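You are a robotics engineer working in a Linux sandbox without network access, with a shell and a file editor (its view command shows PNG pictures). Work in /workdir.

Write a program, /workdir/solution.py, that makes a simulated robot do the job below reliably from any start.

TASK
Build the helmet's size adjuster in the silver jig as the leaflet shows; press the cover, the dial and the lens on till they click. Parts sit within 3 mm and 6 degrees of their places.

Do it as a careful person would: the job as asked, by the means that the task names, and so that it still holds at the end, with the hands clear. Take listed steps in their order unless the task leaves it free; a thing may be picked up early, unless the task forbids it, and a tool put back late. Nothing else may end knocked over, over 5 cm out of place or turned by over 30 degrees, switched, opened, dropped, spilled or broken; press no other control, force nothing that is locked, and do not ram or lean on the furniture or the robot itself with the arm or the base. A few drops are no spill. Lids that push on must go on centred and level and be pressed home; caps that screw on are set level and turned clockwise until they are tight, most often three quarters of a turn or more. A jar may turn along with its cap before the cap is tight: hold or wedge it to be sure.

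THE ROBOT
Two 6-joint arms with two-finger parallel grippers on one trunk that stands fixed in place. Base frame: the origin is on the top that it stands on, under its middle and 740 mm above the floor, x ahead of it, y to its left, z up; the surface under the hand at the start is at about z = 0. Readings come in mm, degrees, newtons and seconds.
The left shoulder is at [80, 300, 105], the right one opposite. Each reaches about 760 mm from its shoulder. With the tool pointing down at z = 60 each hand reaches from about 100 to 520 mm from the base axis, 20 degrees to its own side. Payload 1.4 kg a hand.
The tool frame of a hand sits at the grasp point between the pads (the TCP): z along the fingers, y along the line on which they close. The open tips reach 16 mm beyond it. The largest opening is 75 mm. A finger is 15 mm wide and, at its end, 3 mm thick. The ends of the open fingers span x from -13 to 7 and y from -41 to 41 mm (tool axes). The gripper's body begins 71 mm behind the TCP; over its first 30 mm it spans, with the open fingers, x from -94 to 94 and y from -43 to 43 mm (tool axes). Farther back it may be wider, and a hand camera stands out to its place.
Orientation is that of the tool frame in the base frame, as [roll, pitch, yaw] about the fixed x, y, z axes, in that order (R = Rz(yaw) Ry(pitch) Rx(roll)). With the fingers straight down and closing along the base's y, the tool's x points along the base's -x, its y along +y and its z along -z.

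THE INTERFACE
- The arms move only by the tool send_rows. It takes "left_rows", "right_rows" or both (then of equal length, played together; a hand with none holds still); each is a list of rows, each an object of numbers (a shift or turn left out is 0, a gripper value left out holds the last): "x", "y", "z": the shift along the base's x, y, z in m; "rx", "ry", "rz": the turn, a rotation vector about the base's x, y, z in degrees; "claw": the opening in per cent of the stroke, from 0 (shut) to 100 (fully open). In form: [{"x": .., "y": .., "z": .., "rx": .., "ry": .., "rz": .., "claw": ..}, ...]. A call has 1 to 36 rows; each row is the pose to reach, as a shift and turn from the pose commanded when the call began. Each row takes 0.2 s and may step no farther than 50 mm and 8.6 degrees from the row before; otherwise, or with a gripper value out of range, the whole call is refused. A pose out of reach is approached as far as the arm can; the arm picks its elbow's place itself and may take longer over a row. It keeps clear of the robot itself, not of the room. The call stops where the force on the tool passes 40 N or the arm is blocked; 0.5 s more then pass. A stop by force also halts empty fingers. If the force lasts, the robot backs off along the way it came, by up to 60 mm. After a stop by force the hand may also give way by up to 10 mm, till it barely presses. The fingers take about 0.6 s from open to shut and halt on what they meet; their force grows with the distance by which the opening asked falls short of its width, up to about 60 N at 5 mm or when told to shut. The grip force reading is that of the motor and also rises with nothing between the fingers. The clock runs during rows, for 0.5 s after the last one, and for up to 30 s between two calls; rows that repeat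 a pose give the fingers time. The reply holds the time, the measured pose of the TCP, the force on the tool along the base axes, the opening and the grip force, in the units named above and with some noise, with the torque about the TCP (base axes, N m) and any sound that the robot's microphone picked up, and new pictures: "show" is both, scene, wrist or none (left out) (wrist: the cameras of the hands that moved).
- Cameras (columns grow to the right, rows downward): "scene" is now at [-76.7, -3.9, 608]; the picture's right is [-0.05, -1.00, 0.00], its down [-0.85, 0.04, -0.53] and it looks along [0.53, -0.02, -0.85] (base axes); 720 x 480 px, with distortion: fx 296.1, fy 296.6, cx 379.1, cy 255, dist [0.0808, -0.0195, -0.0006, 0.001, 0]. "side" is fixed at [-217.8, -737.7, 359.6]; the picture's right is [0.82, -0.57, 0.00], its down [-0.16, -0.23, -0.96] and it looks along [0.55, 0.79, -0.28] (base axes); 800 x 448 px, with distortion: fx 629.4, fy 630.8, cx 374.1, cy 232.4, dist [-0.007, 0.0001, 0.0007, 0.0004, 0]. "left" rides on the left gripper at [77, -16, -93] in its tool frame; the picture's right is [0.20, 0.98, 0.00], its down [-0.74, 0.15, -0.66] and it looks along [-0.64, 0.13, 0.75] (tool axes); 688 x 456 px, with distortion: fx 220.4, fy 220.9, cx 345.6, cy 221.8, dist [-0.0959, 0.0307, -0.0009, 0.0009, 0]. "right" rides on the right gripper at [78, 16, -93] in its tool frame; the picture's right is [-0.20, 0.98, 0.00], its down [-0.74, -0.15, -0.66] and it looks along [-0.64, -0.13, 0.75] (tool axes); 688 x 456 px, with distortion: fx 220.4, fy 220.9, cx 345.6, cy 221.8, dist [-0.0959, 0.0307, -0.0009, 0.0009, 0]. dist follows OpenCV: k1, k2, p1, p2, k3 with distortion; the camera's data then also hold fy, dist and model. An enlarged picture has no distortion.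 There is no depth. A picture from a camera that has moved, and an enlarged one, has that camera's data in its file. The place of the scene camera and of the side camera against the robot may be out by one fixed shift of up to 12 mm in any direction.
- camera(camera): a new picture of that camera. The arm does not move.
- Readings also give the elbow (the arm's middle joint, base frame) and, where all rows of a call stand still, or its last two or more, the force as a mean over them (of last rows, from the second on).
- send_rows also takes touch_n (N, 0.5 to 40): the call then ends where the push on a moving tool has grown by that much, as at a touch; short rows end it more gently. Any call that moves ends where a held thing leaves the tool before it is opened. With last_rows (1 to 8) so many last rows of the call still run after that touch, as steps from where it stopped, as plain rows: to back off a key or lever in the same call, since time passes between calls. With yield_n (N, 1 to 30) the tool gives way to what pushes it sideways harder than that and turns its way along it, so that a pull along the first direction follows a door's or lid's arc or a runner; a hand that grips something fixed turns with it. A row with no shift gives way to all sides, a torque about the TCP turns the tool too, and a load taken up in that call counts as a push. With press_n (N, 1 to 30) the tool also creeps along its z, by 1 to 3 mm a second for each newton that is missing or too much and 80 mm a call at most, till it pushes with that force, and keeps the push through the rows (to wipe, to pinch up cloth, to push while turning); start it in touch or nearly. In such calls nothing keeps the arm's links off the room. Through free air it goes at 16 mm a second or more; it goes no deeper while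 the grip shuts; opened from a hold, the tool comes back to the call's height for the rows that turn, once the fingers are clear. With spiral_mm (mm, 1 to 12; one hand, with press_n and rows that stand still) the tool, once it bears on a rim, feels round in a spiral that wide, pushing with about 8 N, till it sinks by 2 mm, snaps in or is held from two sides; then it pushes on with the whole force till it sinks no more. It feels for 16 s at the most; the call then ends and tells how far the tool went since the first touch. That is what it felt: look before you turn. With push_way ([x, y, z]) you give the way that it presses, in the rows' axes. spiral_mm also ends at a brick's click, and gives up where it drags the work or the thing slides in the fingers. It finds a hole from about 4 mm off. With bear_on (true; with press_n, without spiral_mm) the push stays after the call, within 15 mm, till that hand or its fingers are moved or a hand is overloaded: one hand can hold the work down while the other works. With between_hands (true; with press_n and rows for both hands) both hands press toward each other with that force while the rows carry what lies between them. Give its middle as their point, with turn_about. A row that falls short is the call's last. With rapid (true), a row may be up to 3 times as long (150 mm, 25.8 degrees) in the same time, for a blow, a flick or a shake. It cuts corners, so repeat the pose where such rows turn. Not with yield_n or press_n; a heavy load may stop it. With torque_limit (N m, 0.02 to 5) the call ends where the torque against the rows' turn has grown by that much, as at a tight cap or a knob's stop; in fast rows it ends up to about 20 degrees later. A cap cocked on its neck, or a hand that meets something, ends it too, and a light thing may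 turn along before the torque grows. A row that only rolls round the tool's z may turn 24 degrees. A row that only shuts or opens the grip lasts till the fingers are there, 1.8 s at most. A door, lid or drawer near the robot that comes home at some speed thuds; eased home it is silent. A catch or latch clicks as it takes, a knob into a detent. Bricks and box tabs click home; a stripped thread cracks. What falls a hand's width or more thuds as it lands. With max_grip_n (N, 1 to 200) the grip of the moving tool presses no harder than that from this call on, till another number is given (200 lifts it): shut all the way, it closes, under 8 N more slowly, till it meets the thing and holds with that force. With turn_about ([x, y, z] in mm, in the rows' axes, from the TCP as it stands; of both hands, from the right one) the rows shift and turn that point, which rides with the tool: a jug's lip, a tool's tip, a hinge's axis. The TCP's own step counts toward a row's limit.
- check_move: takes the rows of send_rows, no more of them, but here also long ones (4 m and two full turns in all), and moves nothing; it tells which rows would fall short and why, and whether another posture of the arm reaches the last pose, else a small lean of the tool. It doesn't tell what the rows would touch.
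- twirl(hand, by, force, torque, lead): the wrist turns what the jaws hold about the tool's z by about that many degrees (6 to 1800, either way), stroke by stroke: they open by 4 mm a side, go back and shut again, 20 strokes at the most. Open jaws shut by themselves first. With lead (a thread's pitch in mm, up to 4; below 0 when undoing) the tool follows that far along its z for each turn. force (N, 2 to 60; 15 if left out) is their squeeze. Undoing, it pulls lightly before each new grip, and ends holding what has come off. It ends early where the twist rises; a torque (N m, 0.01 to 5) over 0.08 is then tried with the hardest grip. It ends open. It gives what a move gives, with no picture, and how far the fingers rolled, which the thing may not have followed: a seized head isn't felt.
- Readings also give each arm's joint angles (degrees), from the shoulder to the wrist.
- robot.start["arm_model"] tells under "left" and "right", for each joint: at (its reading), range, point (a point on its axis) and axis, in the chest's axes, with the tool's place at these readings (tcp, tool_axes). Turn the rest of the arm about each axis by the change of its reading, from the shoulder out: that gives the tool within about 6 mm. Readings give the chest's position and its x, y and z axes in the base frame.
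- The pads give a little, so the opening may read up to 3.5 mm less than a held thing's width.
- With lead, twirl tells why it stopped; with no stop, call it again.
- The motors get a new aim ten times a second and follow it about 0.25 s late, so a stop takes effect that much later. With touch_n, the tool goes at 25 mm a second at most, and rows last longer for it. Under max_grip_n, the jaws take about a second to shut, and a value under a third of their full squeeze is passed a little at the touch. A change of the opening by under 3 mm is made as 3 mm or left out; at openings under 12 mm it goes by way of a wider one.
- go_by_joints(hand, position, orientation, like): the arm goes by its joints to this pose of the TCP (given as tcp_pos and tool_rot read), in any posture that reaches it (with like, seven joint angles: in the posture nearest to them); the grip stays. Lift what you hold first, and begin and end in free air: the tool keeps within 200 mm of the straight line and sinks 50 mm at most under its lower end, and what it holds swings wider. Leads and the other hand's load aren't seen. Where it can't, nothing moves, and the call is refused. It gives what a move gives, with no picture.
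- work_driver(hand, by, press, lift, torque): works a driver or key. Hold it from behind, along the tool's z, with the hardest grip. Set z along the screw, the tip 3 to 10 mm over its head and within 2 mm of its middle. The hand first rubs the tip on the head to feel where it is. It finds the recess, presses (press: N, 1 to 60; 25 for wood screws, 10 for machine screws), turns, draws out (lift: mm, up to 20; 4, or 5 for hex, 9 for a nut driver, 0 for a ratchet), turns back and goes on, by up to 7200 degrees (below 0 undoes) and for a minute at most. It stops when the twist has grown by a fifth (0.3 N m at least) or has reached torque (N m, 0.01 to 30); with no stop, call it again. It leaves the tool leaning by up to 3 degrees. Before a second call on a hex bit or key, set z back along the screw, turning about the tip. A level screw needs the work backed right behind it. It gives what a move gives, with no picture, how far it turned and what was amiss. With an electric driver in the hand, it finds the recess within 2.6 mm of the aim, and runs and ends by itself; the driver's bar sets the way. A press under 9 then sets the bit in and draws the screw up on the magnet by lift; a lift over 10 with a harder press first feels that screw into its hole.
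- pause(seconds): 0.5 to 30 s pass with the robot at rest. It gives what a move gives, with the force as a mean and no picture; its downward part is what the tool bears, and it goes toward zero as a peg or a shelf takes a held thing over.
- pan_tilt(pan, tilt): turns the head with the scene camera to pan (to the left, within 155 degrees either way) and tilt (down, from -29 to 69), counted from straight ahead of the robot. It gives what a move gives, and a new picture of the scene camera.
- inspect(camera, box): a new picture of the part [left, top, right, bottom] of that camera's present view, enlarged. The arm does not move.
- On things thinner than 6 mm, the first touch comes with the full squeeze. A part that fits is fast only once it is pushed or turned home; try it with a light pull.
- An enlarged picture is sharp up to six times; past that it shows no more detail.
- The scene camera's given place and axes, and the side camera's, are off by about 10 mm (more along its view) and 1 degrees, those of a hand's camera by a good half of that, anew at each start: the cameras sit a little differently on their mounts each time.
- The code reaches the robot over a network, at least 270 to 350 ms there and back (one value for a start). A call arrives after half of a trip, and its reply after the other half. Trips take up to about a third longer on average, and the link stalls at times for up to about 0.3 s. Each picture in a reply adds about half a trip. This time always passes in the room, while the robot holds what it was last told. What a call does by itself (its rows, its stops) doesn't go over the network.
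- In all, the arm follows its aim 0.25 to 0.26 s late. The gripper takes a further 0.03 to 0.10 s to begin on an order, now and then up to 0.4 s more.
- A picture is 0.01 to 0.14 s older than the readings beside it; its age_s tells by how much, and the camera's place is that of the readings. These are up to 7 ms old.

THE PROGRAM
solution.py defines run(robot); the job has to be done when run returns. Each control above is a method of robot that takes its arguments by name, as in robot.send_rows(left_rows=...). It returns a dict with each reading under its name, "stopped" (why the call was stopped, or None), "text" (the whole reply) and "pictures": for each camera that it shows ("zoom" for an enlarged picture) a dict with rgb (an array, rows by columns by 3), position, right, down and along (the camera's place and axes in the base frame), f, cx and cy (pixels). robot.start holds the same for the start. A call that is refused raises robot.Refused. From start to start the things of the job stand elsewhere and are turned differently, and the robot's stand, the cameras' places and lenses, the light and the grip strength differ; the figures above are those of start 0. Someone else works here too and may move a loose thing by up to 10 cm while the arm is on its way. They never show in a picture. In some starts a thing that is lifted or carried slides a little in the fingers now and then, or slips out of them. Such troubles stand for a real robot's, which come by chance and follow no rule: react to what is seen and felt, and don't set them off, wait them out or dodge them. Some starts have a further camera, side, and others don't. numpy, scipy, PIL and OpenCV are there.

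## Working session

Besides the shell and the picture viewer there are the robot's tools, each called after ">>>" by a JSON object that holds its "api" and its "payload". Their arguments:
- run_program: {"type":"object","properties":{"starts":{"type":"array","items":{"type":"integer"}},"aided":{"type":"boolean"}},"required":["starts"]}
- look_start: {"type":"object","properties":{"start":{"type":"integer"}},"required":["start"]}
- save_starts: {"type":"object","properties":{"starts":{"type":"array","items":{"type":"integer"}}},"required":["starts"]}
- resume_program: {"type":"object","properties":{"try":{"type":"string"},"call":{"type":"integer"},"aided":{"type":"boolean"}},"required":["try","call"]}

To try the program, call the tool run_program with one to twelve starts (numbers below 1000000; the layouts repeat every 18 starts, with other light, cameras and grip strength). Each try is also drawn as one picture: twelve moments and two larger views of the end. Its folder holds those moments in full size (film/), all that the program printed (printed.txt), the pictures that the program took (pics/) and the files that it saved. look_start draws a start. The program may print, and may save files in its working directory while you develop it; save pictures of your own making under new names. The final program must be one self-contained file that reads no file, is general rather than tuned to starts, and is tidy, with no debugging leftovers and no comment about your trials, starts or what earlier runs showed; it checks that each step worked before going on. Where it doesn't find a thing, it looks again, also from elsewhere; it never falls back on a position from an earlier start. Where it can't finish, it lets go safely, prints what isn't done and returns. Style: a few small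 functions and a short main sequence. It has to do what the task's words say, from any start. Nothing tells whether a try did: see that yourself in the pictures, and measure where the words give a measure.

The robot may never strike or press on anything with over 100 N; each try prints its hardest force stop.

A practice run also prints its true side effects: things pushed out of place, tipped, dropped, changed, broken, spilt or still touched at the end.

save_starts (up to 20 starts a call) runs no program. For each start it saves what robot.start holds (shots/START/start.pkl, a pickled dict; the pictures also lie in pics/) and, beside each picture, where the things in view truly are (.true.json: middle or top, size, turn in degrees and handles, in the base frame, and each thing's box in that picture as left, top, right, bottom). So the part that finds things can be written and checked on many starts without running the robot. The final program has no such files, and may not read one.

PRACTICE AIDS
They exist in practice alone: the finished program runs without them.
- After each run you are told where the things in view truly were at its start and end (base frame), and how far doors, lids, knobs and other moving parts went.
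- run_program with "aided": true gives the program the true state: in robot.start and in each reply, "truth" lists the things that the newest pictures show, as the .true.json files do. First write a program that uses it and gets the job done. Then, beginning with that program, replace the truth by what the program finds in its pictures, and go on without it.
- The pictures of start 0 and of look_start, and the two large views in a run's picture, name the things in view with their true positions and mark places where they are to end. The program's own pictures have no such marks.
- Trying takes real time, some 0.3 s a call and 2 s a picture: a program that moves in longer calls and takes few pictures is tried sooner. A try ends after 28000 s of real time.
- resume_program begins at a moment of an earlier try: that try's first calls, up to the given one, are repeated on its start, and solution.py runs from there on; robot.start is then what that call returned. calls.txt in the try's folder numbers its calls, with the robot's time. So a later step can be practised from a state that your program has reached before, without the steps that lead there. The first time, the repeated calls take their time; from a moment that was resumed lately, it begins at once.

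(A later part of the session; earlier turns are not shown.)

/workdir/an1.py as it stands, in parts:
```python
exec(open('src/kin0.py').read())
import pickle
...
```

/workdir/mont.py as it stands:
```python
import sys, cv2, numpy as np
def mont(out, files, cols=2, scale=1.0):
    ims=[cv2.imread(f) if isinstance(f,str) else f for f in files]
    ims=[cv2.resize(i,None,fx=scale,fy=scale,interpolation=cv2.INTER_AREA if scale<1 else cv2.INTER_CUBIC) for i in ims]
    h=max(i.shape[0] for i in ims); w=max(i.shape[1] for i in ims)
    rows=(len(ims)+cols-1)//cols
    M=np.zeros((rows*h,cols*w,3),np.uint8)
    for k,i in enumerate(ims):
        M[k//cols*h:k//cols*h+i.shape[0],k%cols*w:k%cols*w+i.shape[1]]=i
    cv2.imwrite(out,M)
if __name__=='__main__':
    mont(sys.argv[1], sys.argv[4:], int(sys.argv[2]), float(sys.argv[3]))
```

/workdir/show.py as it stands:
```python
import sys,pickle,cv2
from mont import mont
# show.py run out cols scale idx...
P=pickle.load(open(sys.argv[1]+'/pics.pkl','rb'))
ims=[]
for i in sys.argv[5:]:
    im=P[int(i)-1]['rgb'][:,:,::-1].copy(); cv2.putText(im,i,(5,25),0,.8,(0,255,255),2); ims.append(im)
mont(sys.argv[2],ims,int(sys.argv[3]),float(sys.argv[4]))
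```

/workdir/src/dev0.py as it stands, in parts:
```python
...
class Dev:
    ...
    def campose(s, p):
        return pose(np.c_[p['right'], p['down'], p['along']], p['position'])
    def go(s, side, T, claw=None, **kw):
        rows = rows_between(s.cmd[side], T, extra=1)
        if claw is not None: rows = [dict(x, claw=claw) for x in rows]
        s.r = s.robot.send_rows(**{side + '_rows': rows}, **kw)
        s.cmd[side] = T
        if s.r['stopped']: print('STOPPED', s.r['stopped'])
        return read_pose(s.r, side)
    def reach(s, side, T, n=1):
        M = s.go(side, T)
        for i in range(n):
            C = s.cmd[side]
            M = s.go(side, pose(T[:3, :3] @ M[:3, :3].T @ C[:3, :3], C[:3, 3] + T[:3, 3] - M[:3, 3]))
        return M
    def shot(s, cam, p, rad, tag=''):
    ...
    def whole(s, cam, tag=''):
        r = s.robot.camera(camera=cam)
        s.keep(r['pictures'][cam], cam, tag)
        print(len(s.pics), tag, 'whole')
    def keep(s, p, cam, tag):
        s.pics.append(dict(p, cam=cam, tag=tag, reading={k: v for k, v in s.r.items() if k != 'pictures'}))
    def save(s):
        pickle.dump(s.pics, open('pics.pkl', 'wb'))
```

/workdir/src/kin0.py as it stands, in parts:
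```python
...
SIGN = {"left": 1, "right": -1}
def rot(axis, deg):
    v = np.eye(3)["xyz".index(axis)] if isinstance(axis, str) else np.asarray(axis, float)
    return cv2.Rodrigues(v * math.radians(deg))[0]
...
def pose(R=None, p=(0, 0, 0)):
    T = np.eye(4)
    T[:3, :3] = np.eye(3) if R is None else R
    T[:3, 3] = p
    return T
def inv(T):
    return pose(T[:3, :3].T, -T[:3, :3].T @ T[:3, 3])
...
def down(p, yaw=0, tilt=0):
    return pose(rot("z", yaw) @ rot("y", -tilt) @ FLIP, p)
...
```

View /workdir/v/a.png

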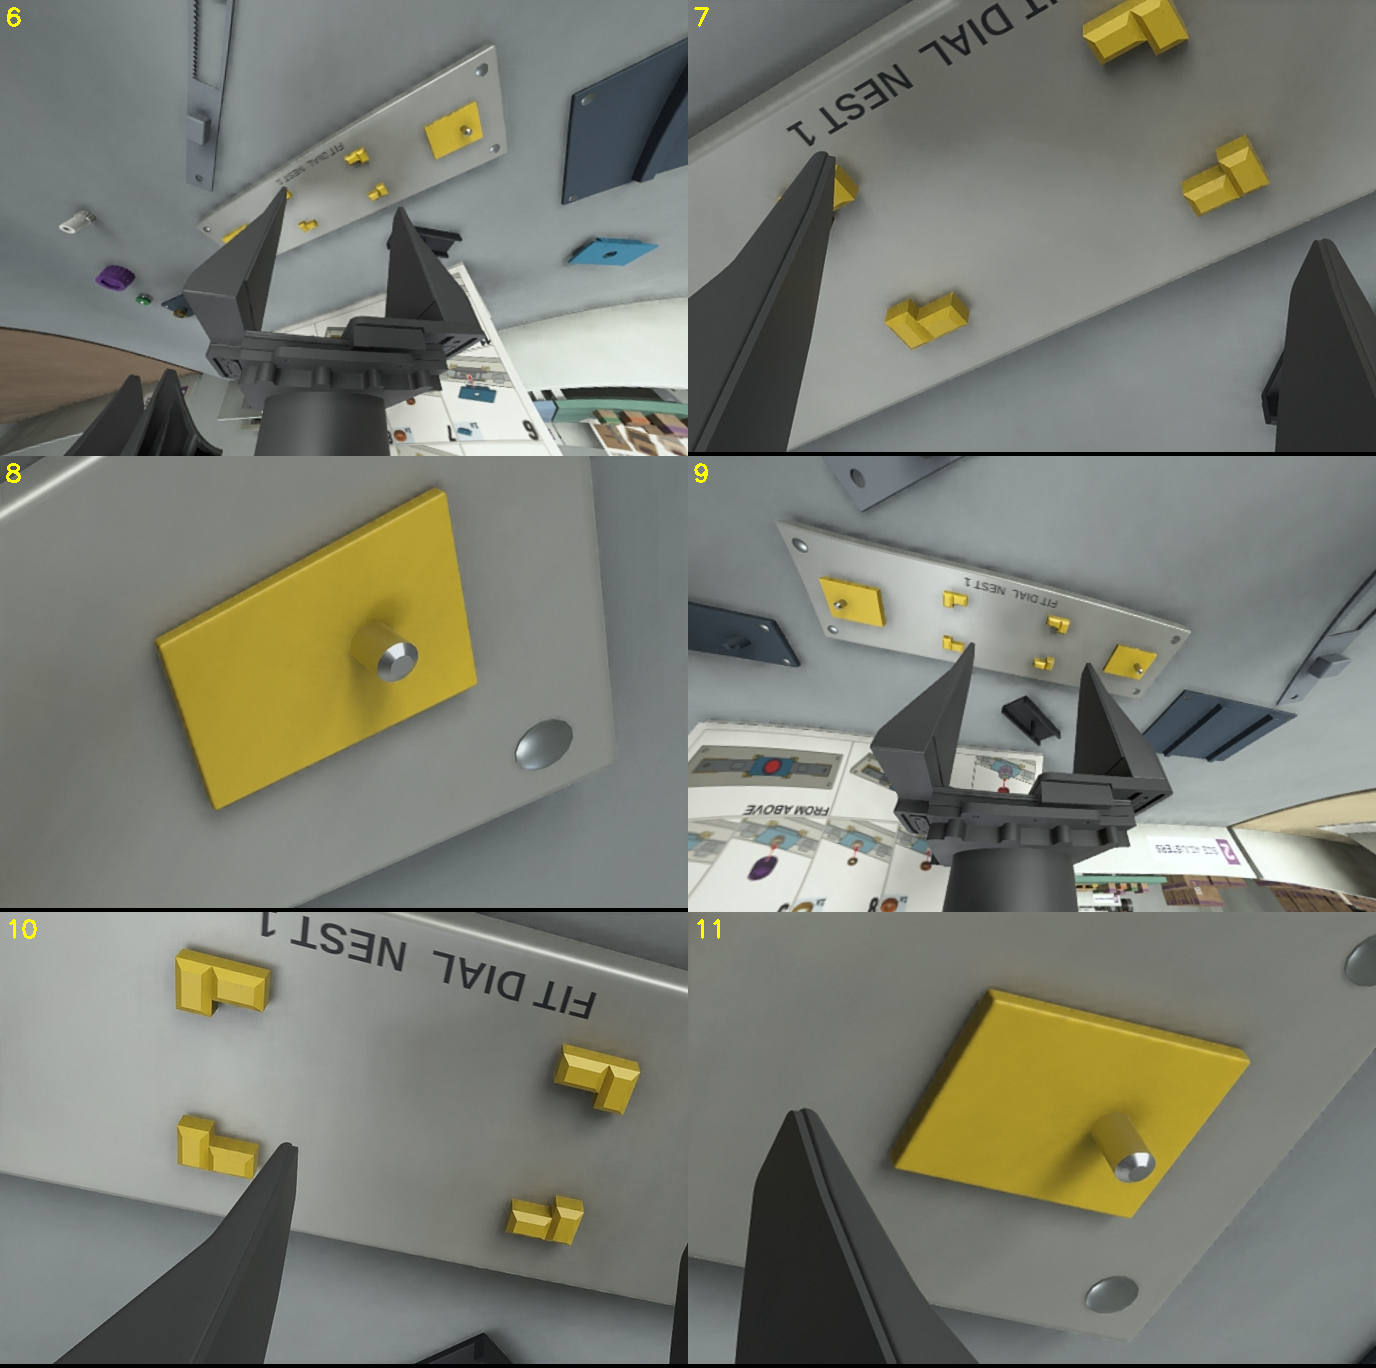

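View /workdir/v/b.png

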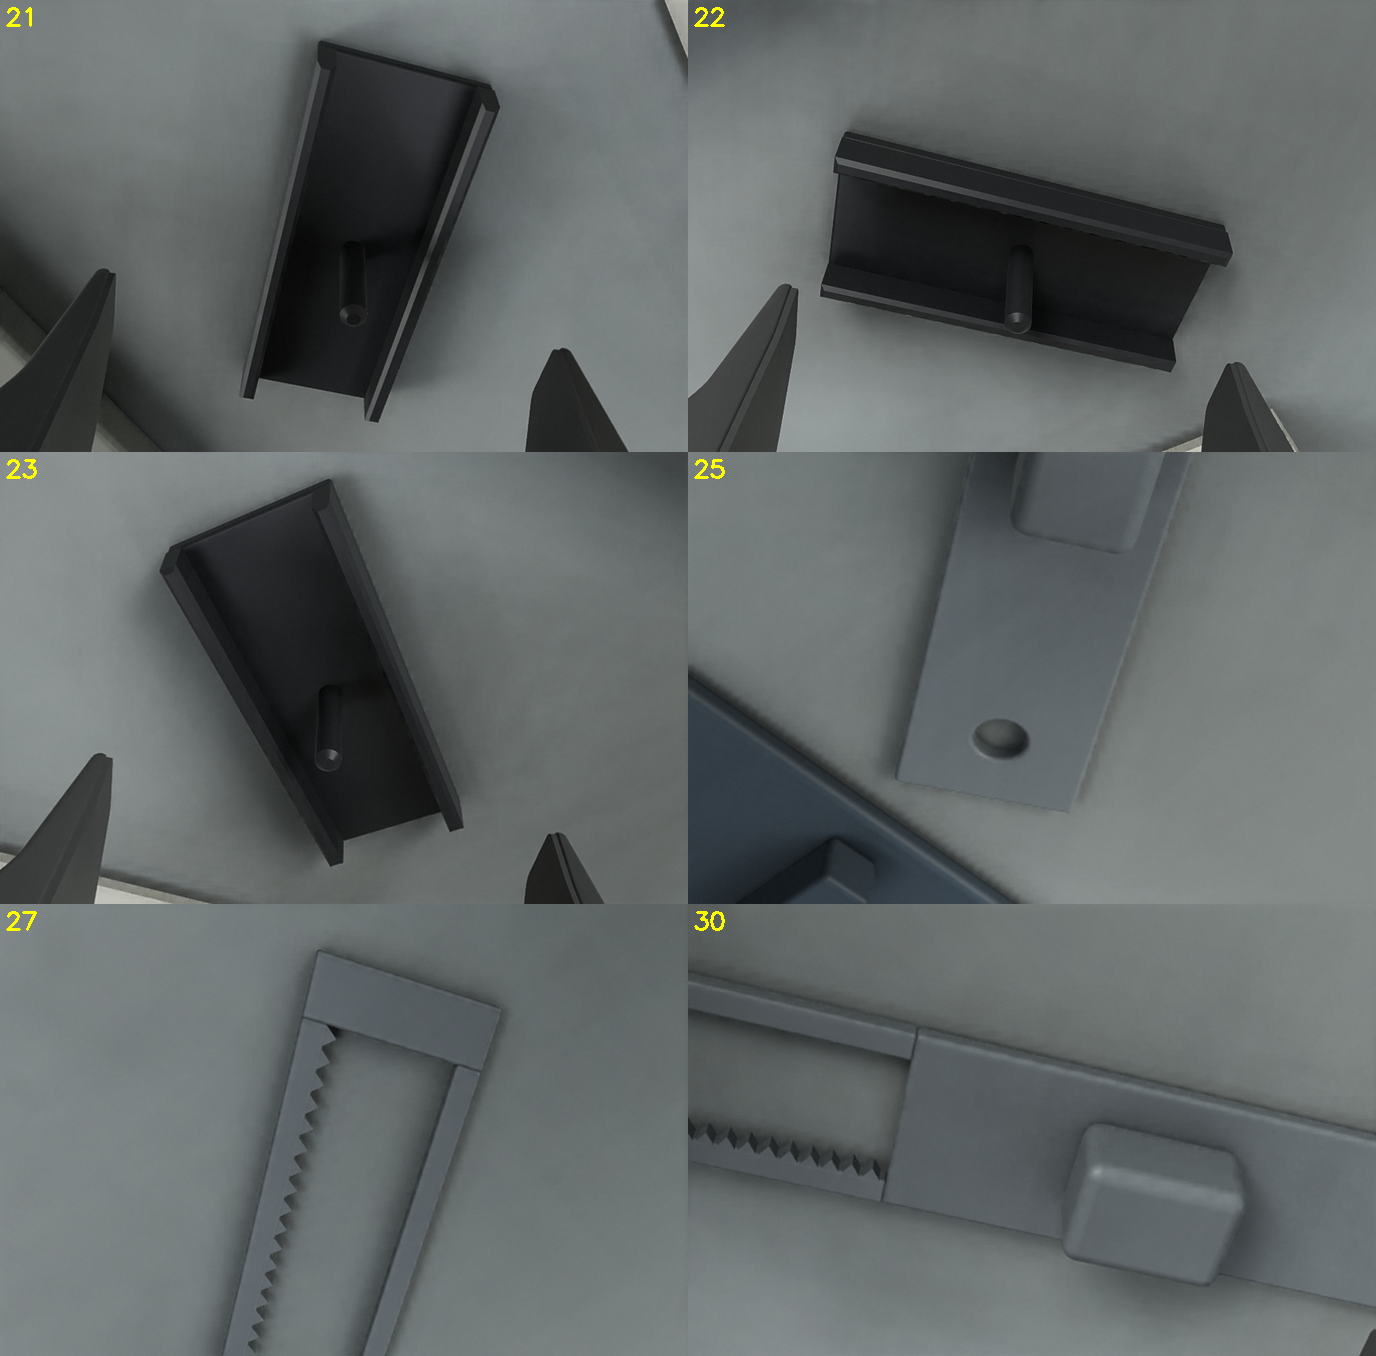

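View /workdir/v/c.png

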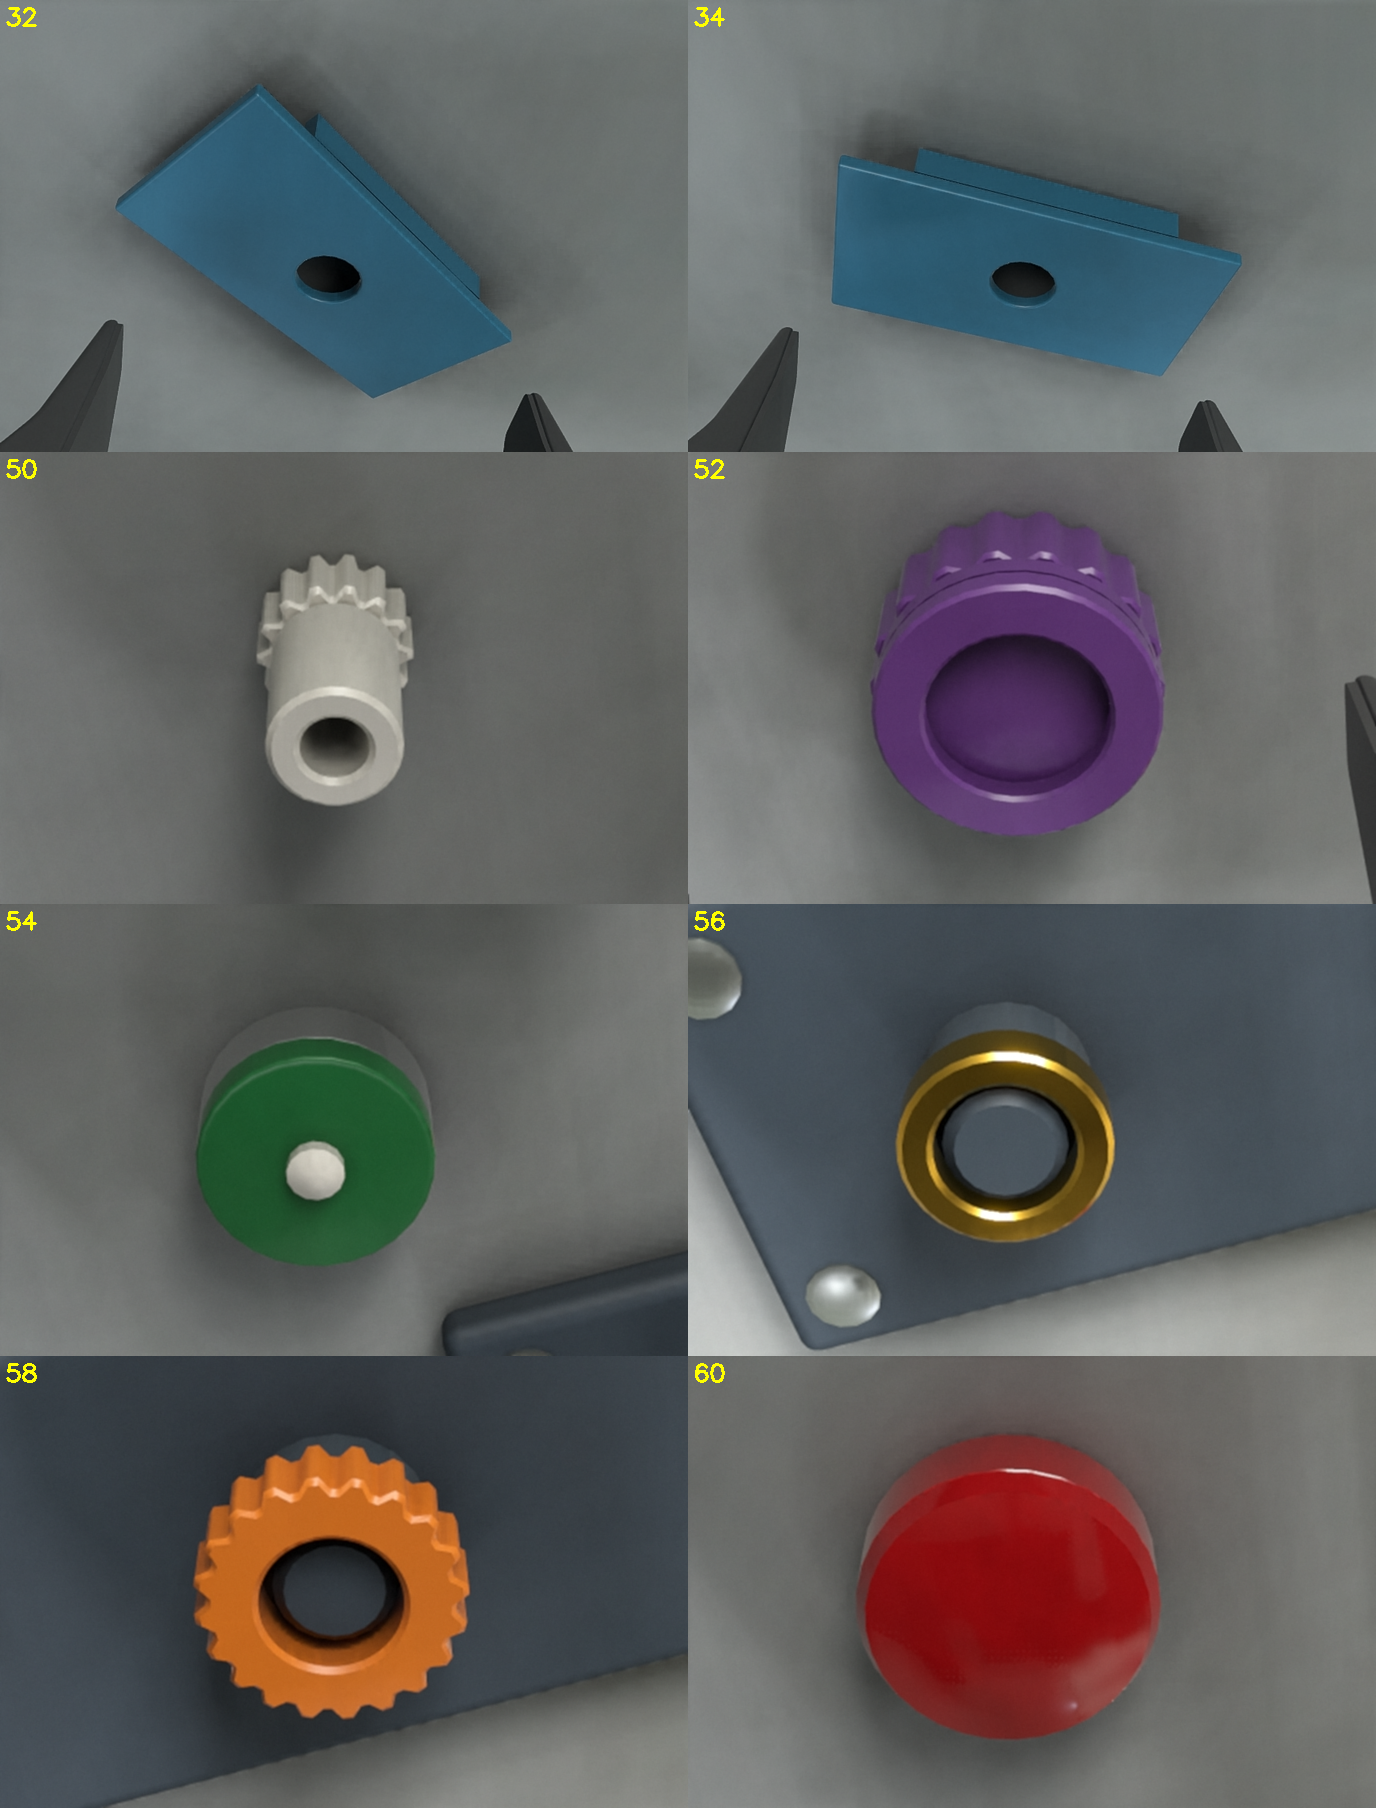

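```bash
cd /workdir; cat > rect.py <<'EOF'
exec(open('src/kin0.py').read())
import pickle
from mont import mont
def rectify(p, T, xr, yr, s, z=0, C=None):
    C = pose(np.c_[p['right'], p['down'], p['along']], p['position']) if C is None else C
    K = np.array([[p['f'],0,p['cx']],[0,p['f'],p['cy']],[0,0,1]])
    M = (inv(C) @ T)[:3]
    A = np.array([[1/s,0,xr[0]],[0,-1/s,yr[1]],[0,0,z],[0,0,1]])
    im = cv2.warpPerspective(p['rgb'][:,:,::-1].copy(), K@M@A, (int((xr[1]-xr[0])*s), int((yr[1]-yr[0])*s)), flags=cv2.INTER_CUBIC|cv2.WARP_INVERSE_MAP)
    for x in range(int(xr[0]//10*10), int(xr[1])+1, 10):
        u=int((x-xr[0])*s); cv2.line(im,(u,0),(u,8),(0,0,255),1); cv2.putText(im,str(x),(u-8,20),0,.35,(0,255,255),1)
        for y in range(int(yr[0]//10*10), int(yr[1])+1, 10):
            cv2.circle(im,(u,int((yr[1]-y)*s)),1,(0,0,255),-1)
    for y in range(int(yr[0]//10*10), int(yr[1])+1, 10):
        cv2.putText(im,str(y),(2,int((yr[1]-y)*s)+4),0,.35,(0,255,255),1)
    return im
if __name__=='__main__':
    P=pickle.load(open('runs/004_start12/pics.pkl','rb'))
    T=pose(rot('z',-90),[355,0,0])
    a=rectify(P[0],T,(-160,160),(-55,55),5,12)
    b=rectify(P[23],pose(rot('z',-147),[286,303,0]),(-100,100),(-30,30),8,2.5)
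    mont('v/a.png',[a,b],1,1)
EOF
python3 rect.py
```

```text
(no output)
```

View /workdir/v/a.png

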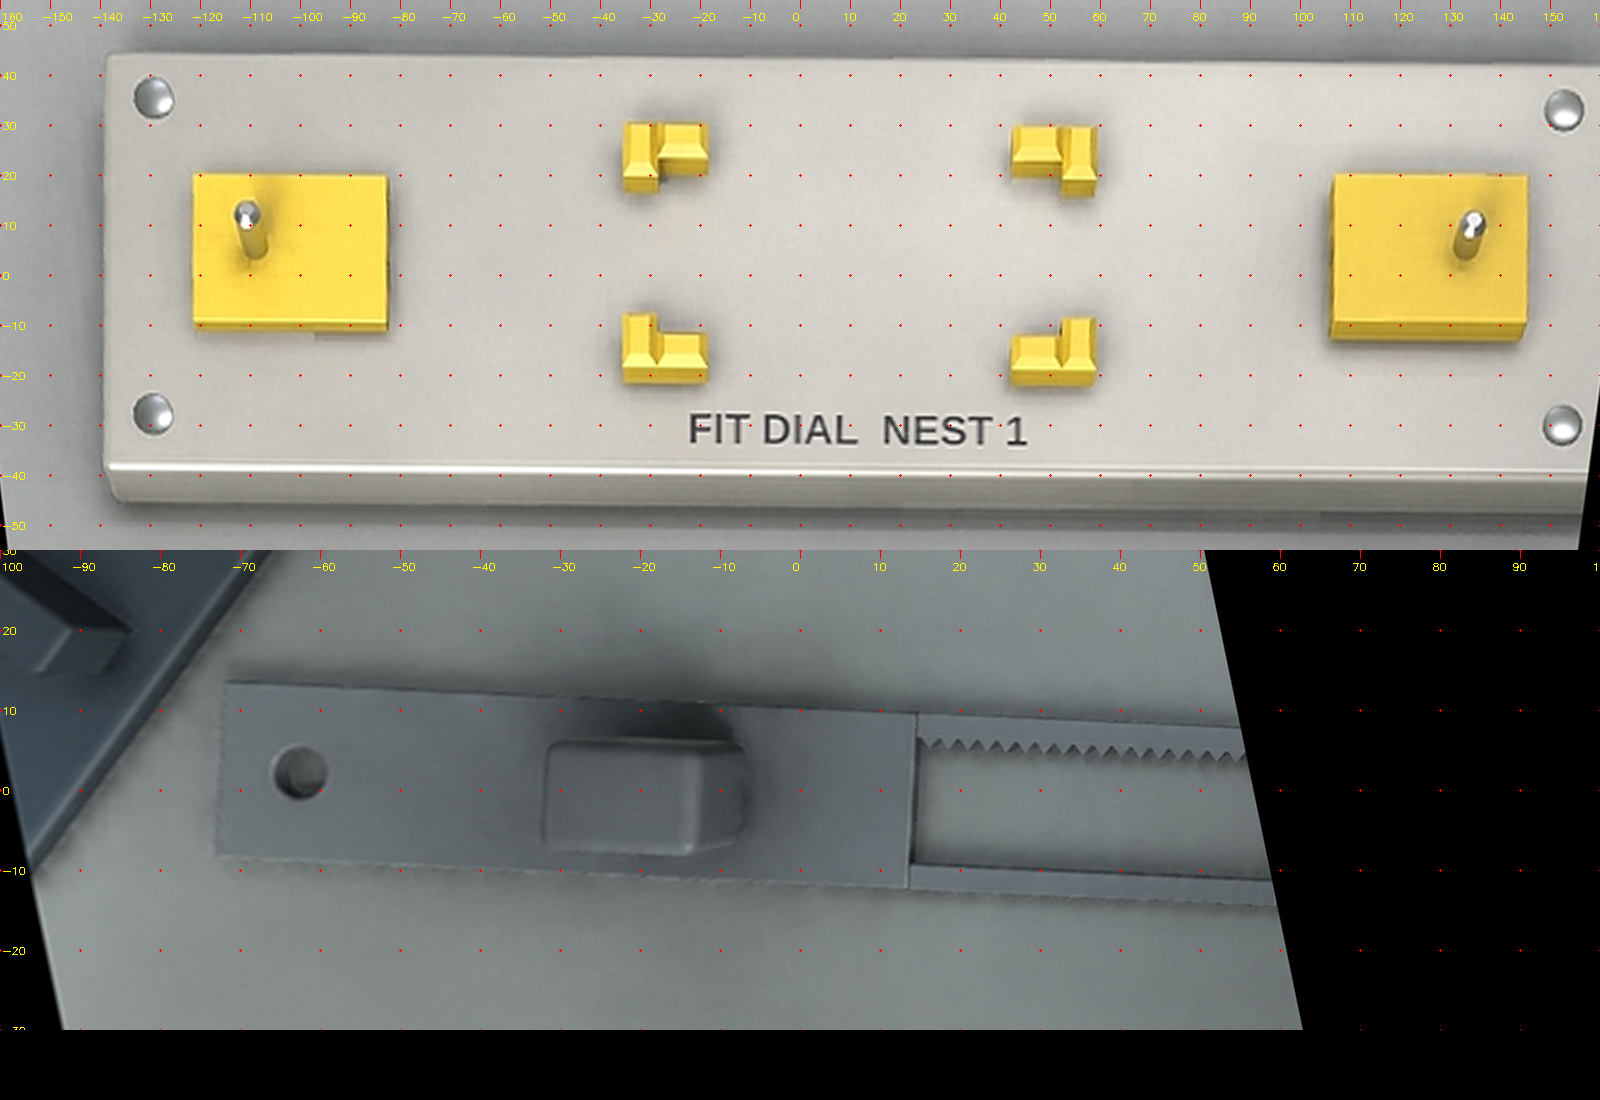

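```bash
cd /workdir; cat > exp3.py <<'EOF'
def run(robot):
    d = Dev(robot)
    for side in SIGN:
        for claw in (100, 50, 25, 0):
            d.go(side, d.cmd[side], claw=claw); d.go(side, d.cmd[side], claw=claw); d.go(side, d.cmd[side], claw=claw)
            print(d.r[side + '_opening'], d.r[side + '_gripper_force'])
            r = robot.inspect(camera=side, box=[230, 160, 460, 312]); d.keep(r['pictures']['zoom'], side, 'fing')
    d.go('left', d.cmd['left'], claw=50); d.go('right', d.cmd['right'], claw=100)
    d.reach('right', down([300, -130, 60], 90, 45))
    for yaw in (0, -30, -60, -90):
        P = np.array([300, 20, 90])
        d.reach('left', down(P, yaw))
        d.shot('right', P + [0, 0, 20], 50, 'side'); d.shot('side', P + [0, 0, 50], 100, 'side')
    d.whole('right'); d.whole('scene')
    d.save()
EOF
cat src/kin0.py src/dev0.py exp3.py > solution.py
```

```text
(no output)
```

>>> {"api": "run_program", "payload": {"starts": [12]}}

```text
start 12: the program ran to its end; ended at 62 s after 54 calls; force stops 0; side effects: none; picture: runs/005_start12/film.png
truly, at the start (base frame, mm): adjuster housing middle [450.0, 62.0, 13.0], turned -133.0 degrees; toothed band middle [286.0, 303.0, 7.0], turned -147.0 degrees; toothed band middle [233.0, -34.0, 7.0], turned 124.0 degrees; pinion middle [231.0, -240.0, 12.0], turned -160.0 degrees; ratchet ring middle [405.0, -270.0, 18.0], turned -94.0 degrees; brass spacer middle [405.0, -330.0, 17.0], turned -90.0 degrees; lamp board middle [356.0, -365.0, 5.0], turned 52.0 degrees; adjuster cover middle [590.0, 258.0, 5.0], turned 55.0 degrees; ribbed dial middle [302.0, -328.0, 10.0], turned 69.0 degrees; lamp lens middle [478.0, -321.0, 6.0], turned -25.0 degrees; leaflet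 middle [631.0, -107.0, 133.0], turned -85.0 degrees
truly, at the end (base frame, mm): adjuster housing middle [450.0, 62.0, 13.0], turned -133.0 degrees; toothed band middle [286.0, 303.0, 7.0], turned -147.0 degrees; toothed band middle [233.0, -34.0, 7.0], turned 124.0 degrees; pinion middle [231.0, -240.0, 12.0], turned -160.0 degrees; ratchet ring middle [405.0, -270.0, 18.0], turned -94.0 degrees; brass spacer middle [405.0, -330.0, 17.0], turned -90.0 degrees; lamp board middle [356.0, -365.0, 5.0], turned 52.0 degrees; adjuster cover middle [590.0, 258.0, 5.0], turned 55.0 degrees; ribbed dial middle [302.0, -328.0, 10.0], turned 69.0 degrees; lamp lens middle [478.0, -321.0, 6.0], turned -25.0 degrees; leaflet middle [631.0, -107.0, 133.0], turned -85.0 degrees
75.0 0.0
37.9 0.0
19.1 0.1
0.0 44.5
75.0 0.0
37.9 0.1
19.1 0.1
0.0 44.9
9 side [304, 230, 428, 313] 5.28 times; it has an f, cx and cy of its own (452, 688, 3) 1.6
10 side [276, 161, 427, 262] 4.44 times; it has an f, cx and cy of its own (448, 800, 3) 1.2
11 side [304, 230, 428, 313] 5.28 times; it has an f, cx and cy of its own (452, 688, 3) 1.1
12 side [276, 161, 427, 262] 4.44 times; it has an f, cx and cy of its own (448, 800, 3) 1.1
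13 side [304, 230, 428, 312] 5.35 times; it has an f, cx and cy of its own (452, 688, 3) 1.0
14 side [276, 161, 427, 262] 4.44 times; it has an f, cx and cy of its own (448, 800, 3) 1.1
15 side [304, 230, 428, 312] 5.35 times; it has an f, cx and cy of its own (452, 688, 3) 0.8
16 side [276, 161, 427, 262] 4.44 times; it has an f, cx and cy of its own (448, 800, 3) 1.1
17  whole
18  whole
```

```bash
cd /workdir; R=runs/005_start12; python3 show.py $R v/a.png 2 1 1 3 9 11 13 15 10 18
```

```text
(no output)
```

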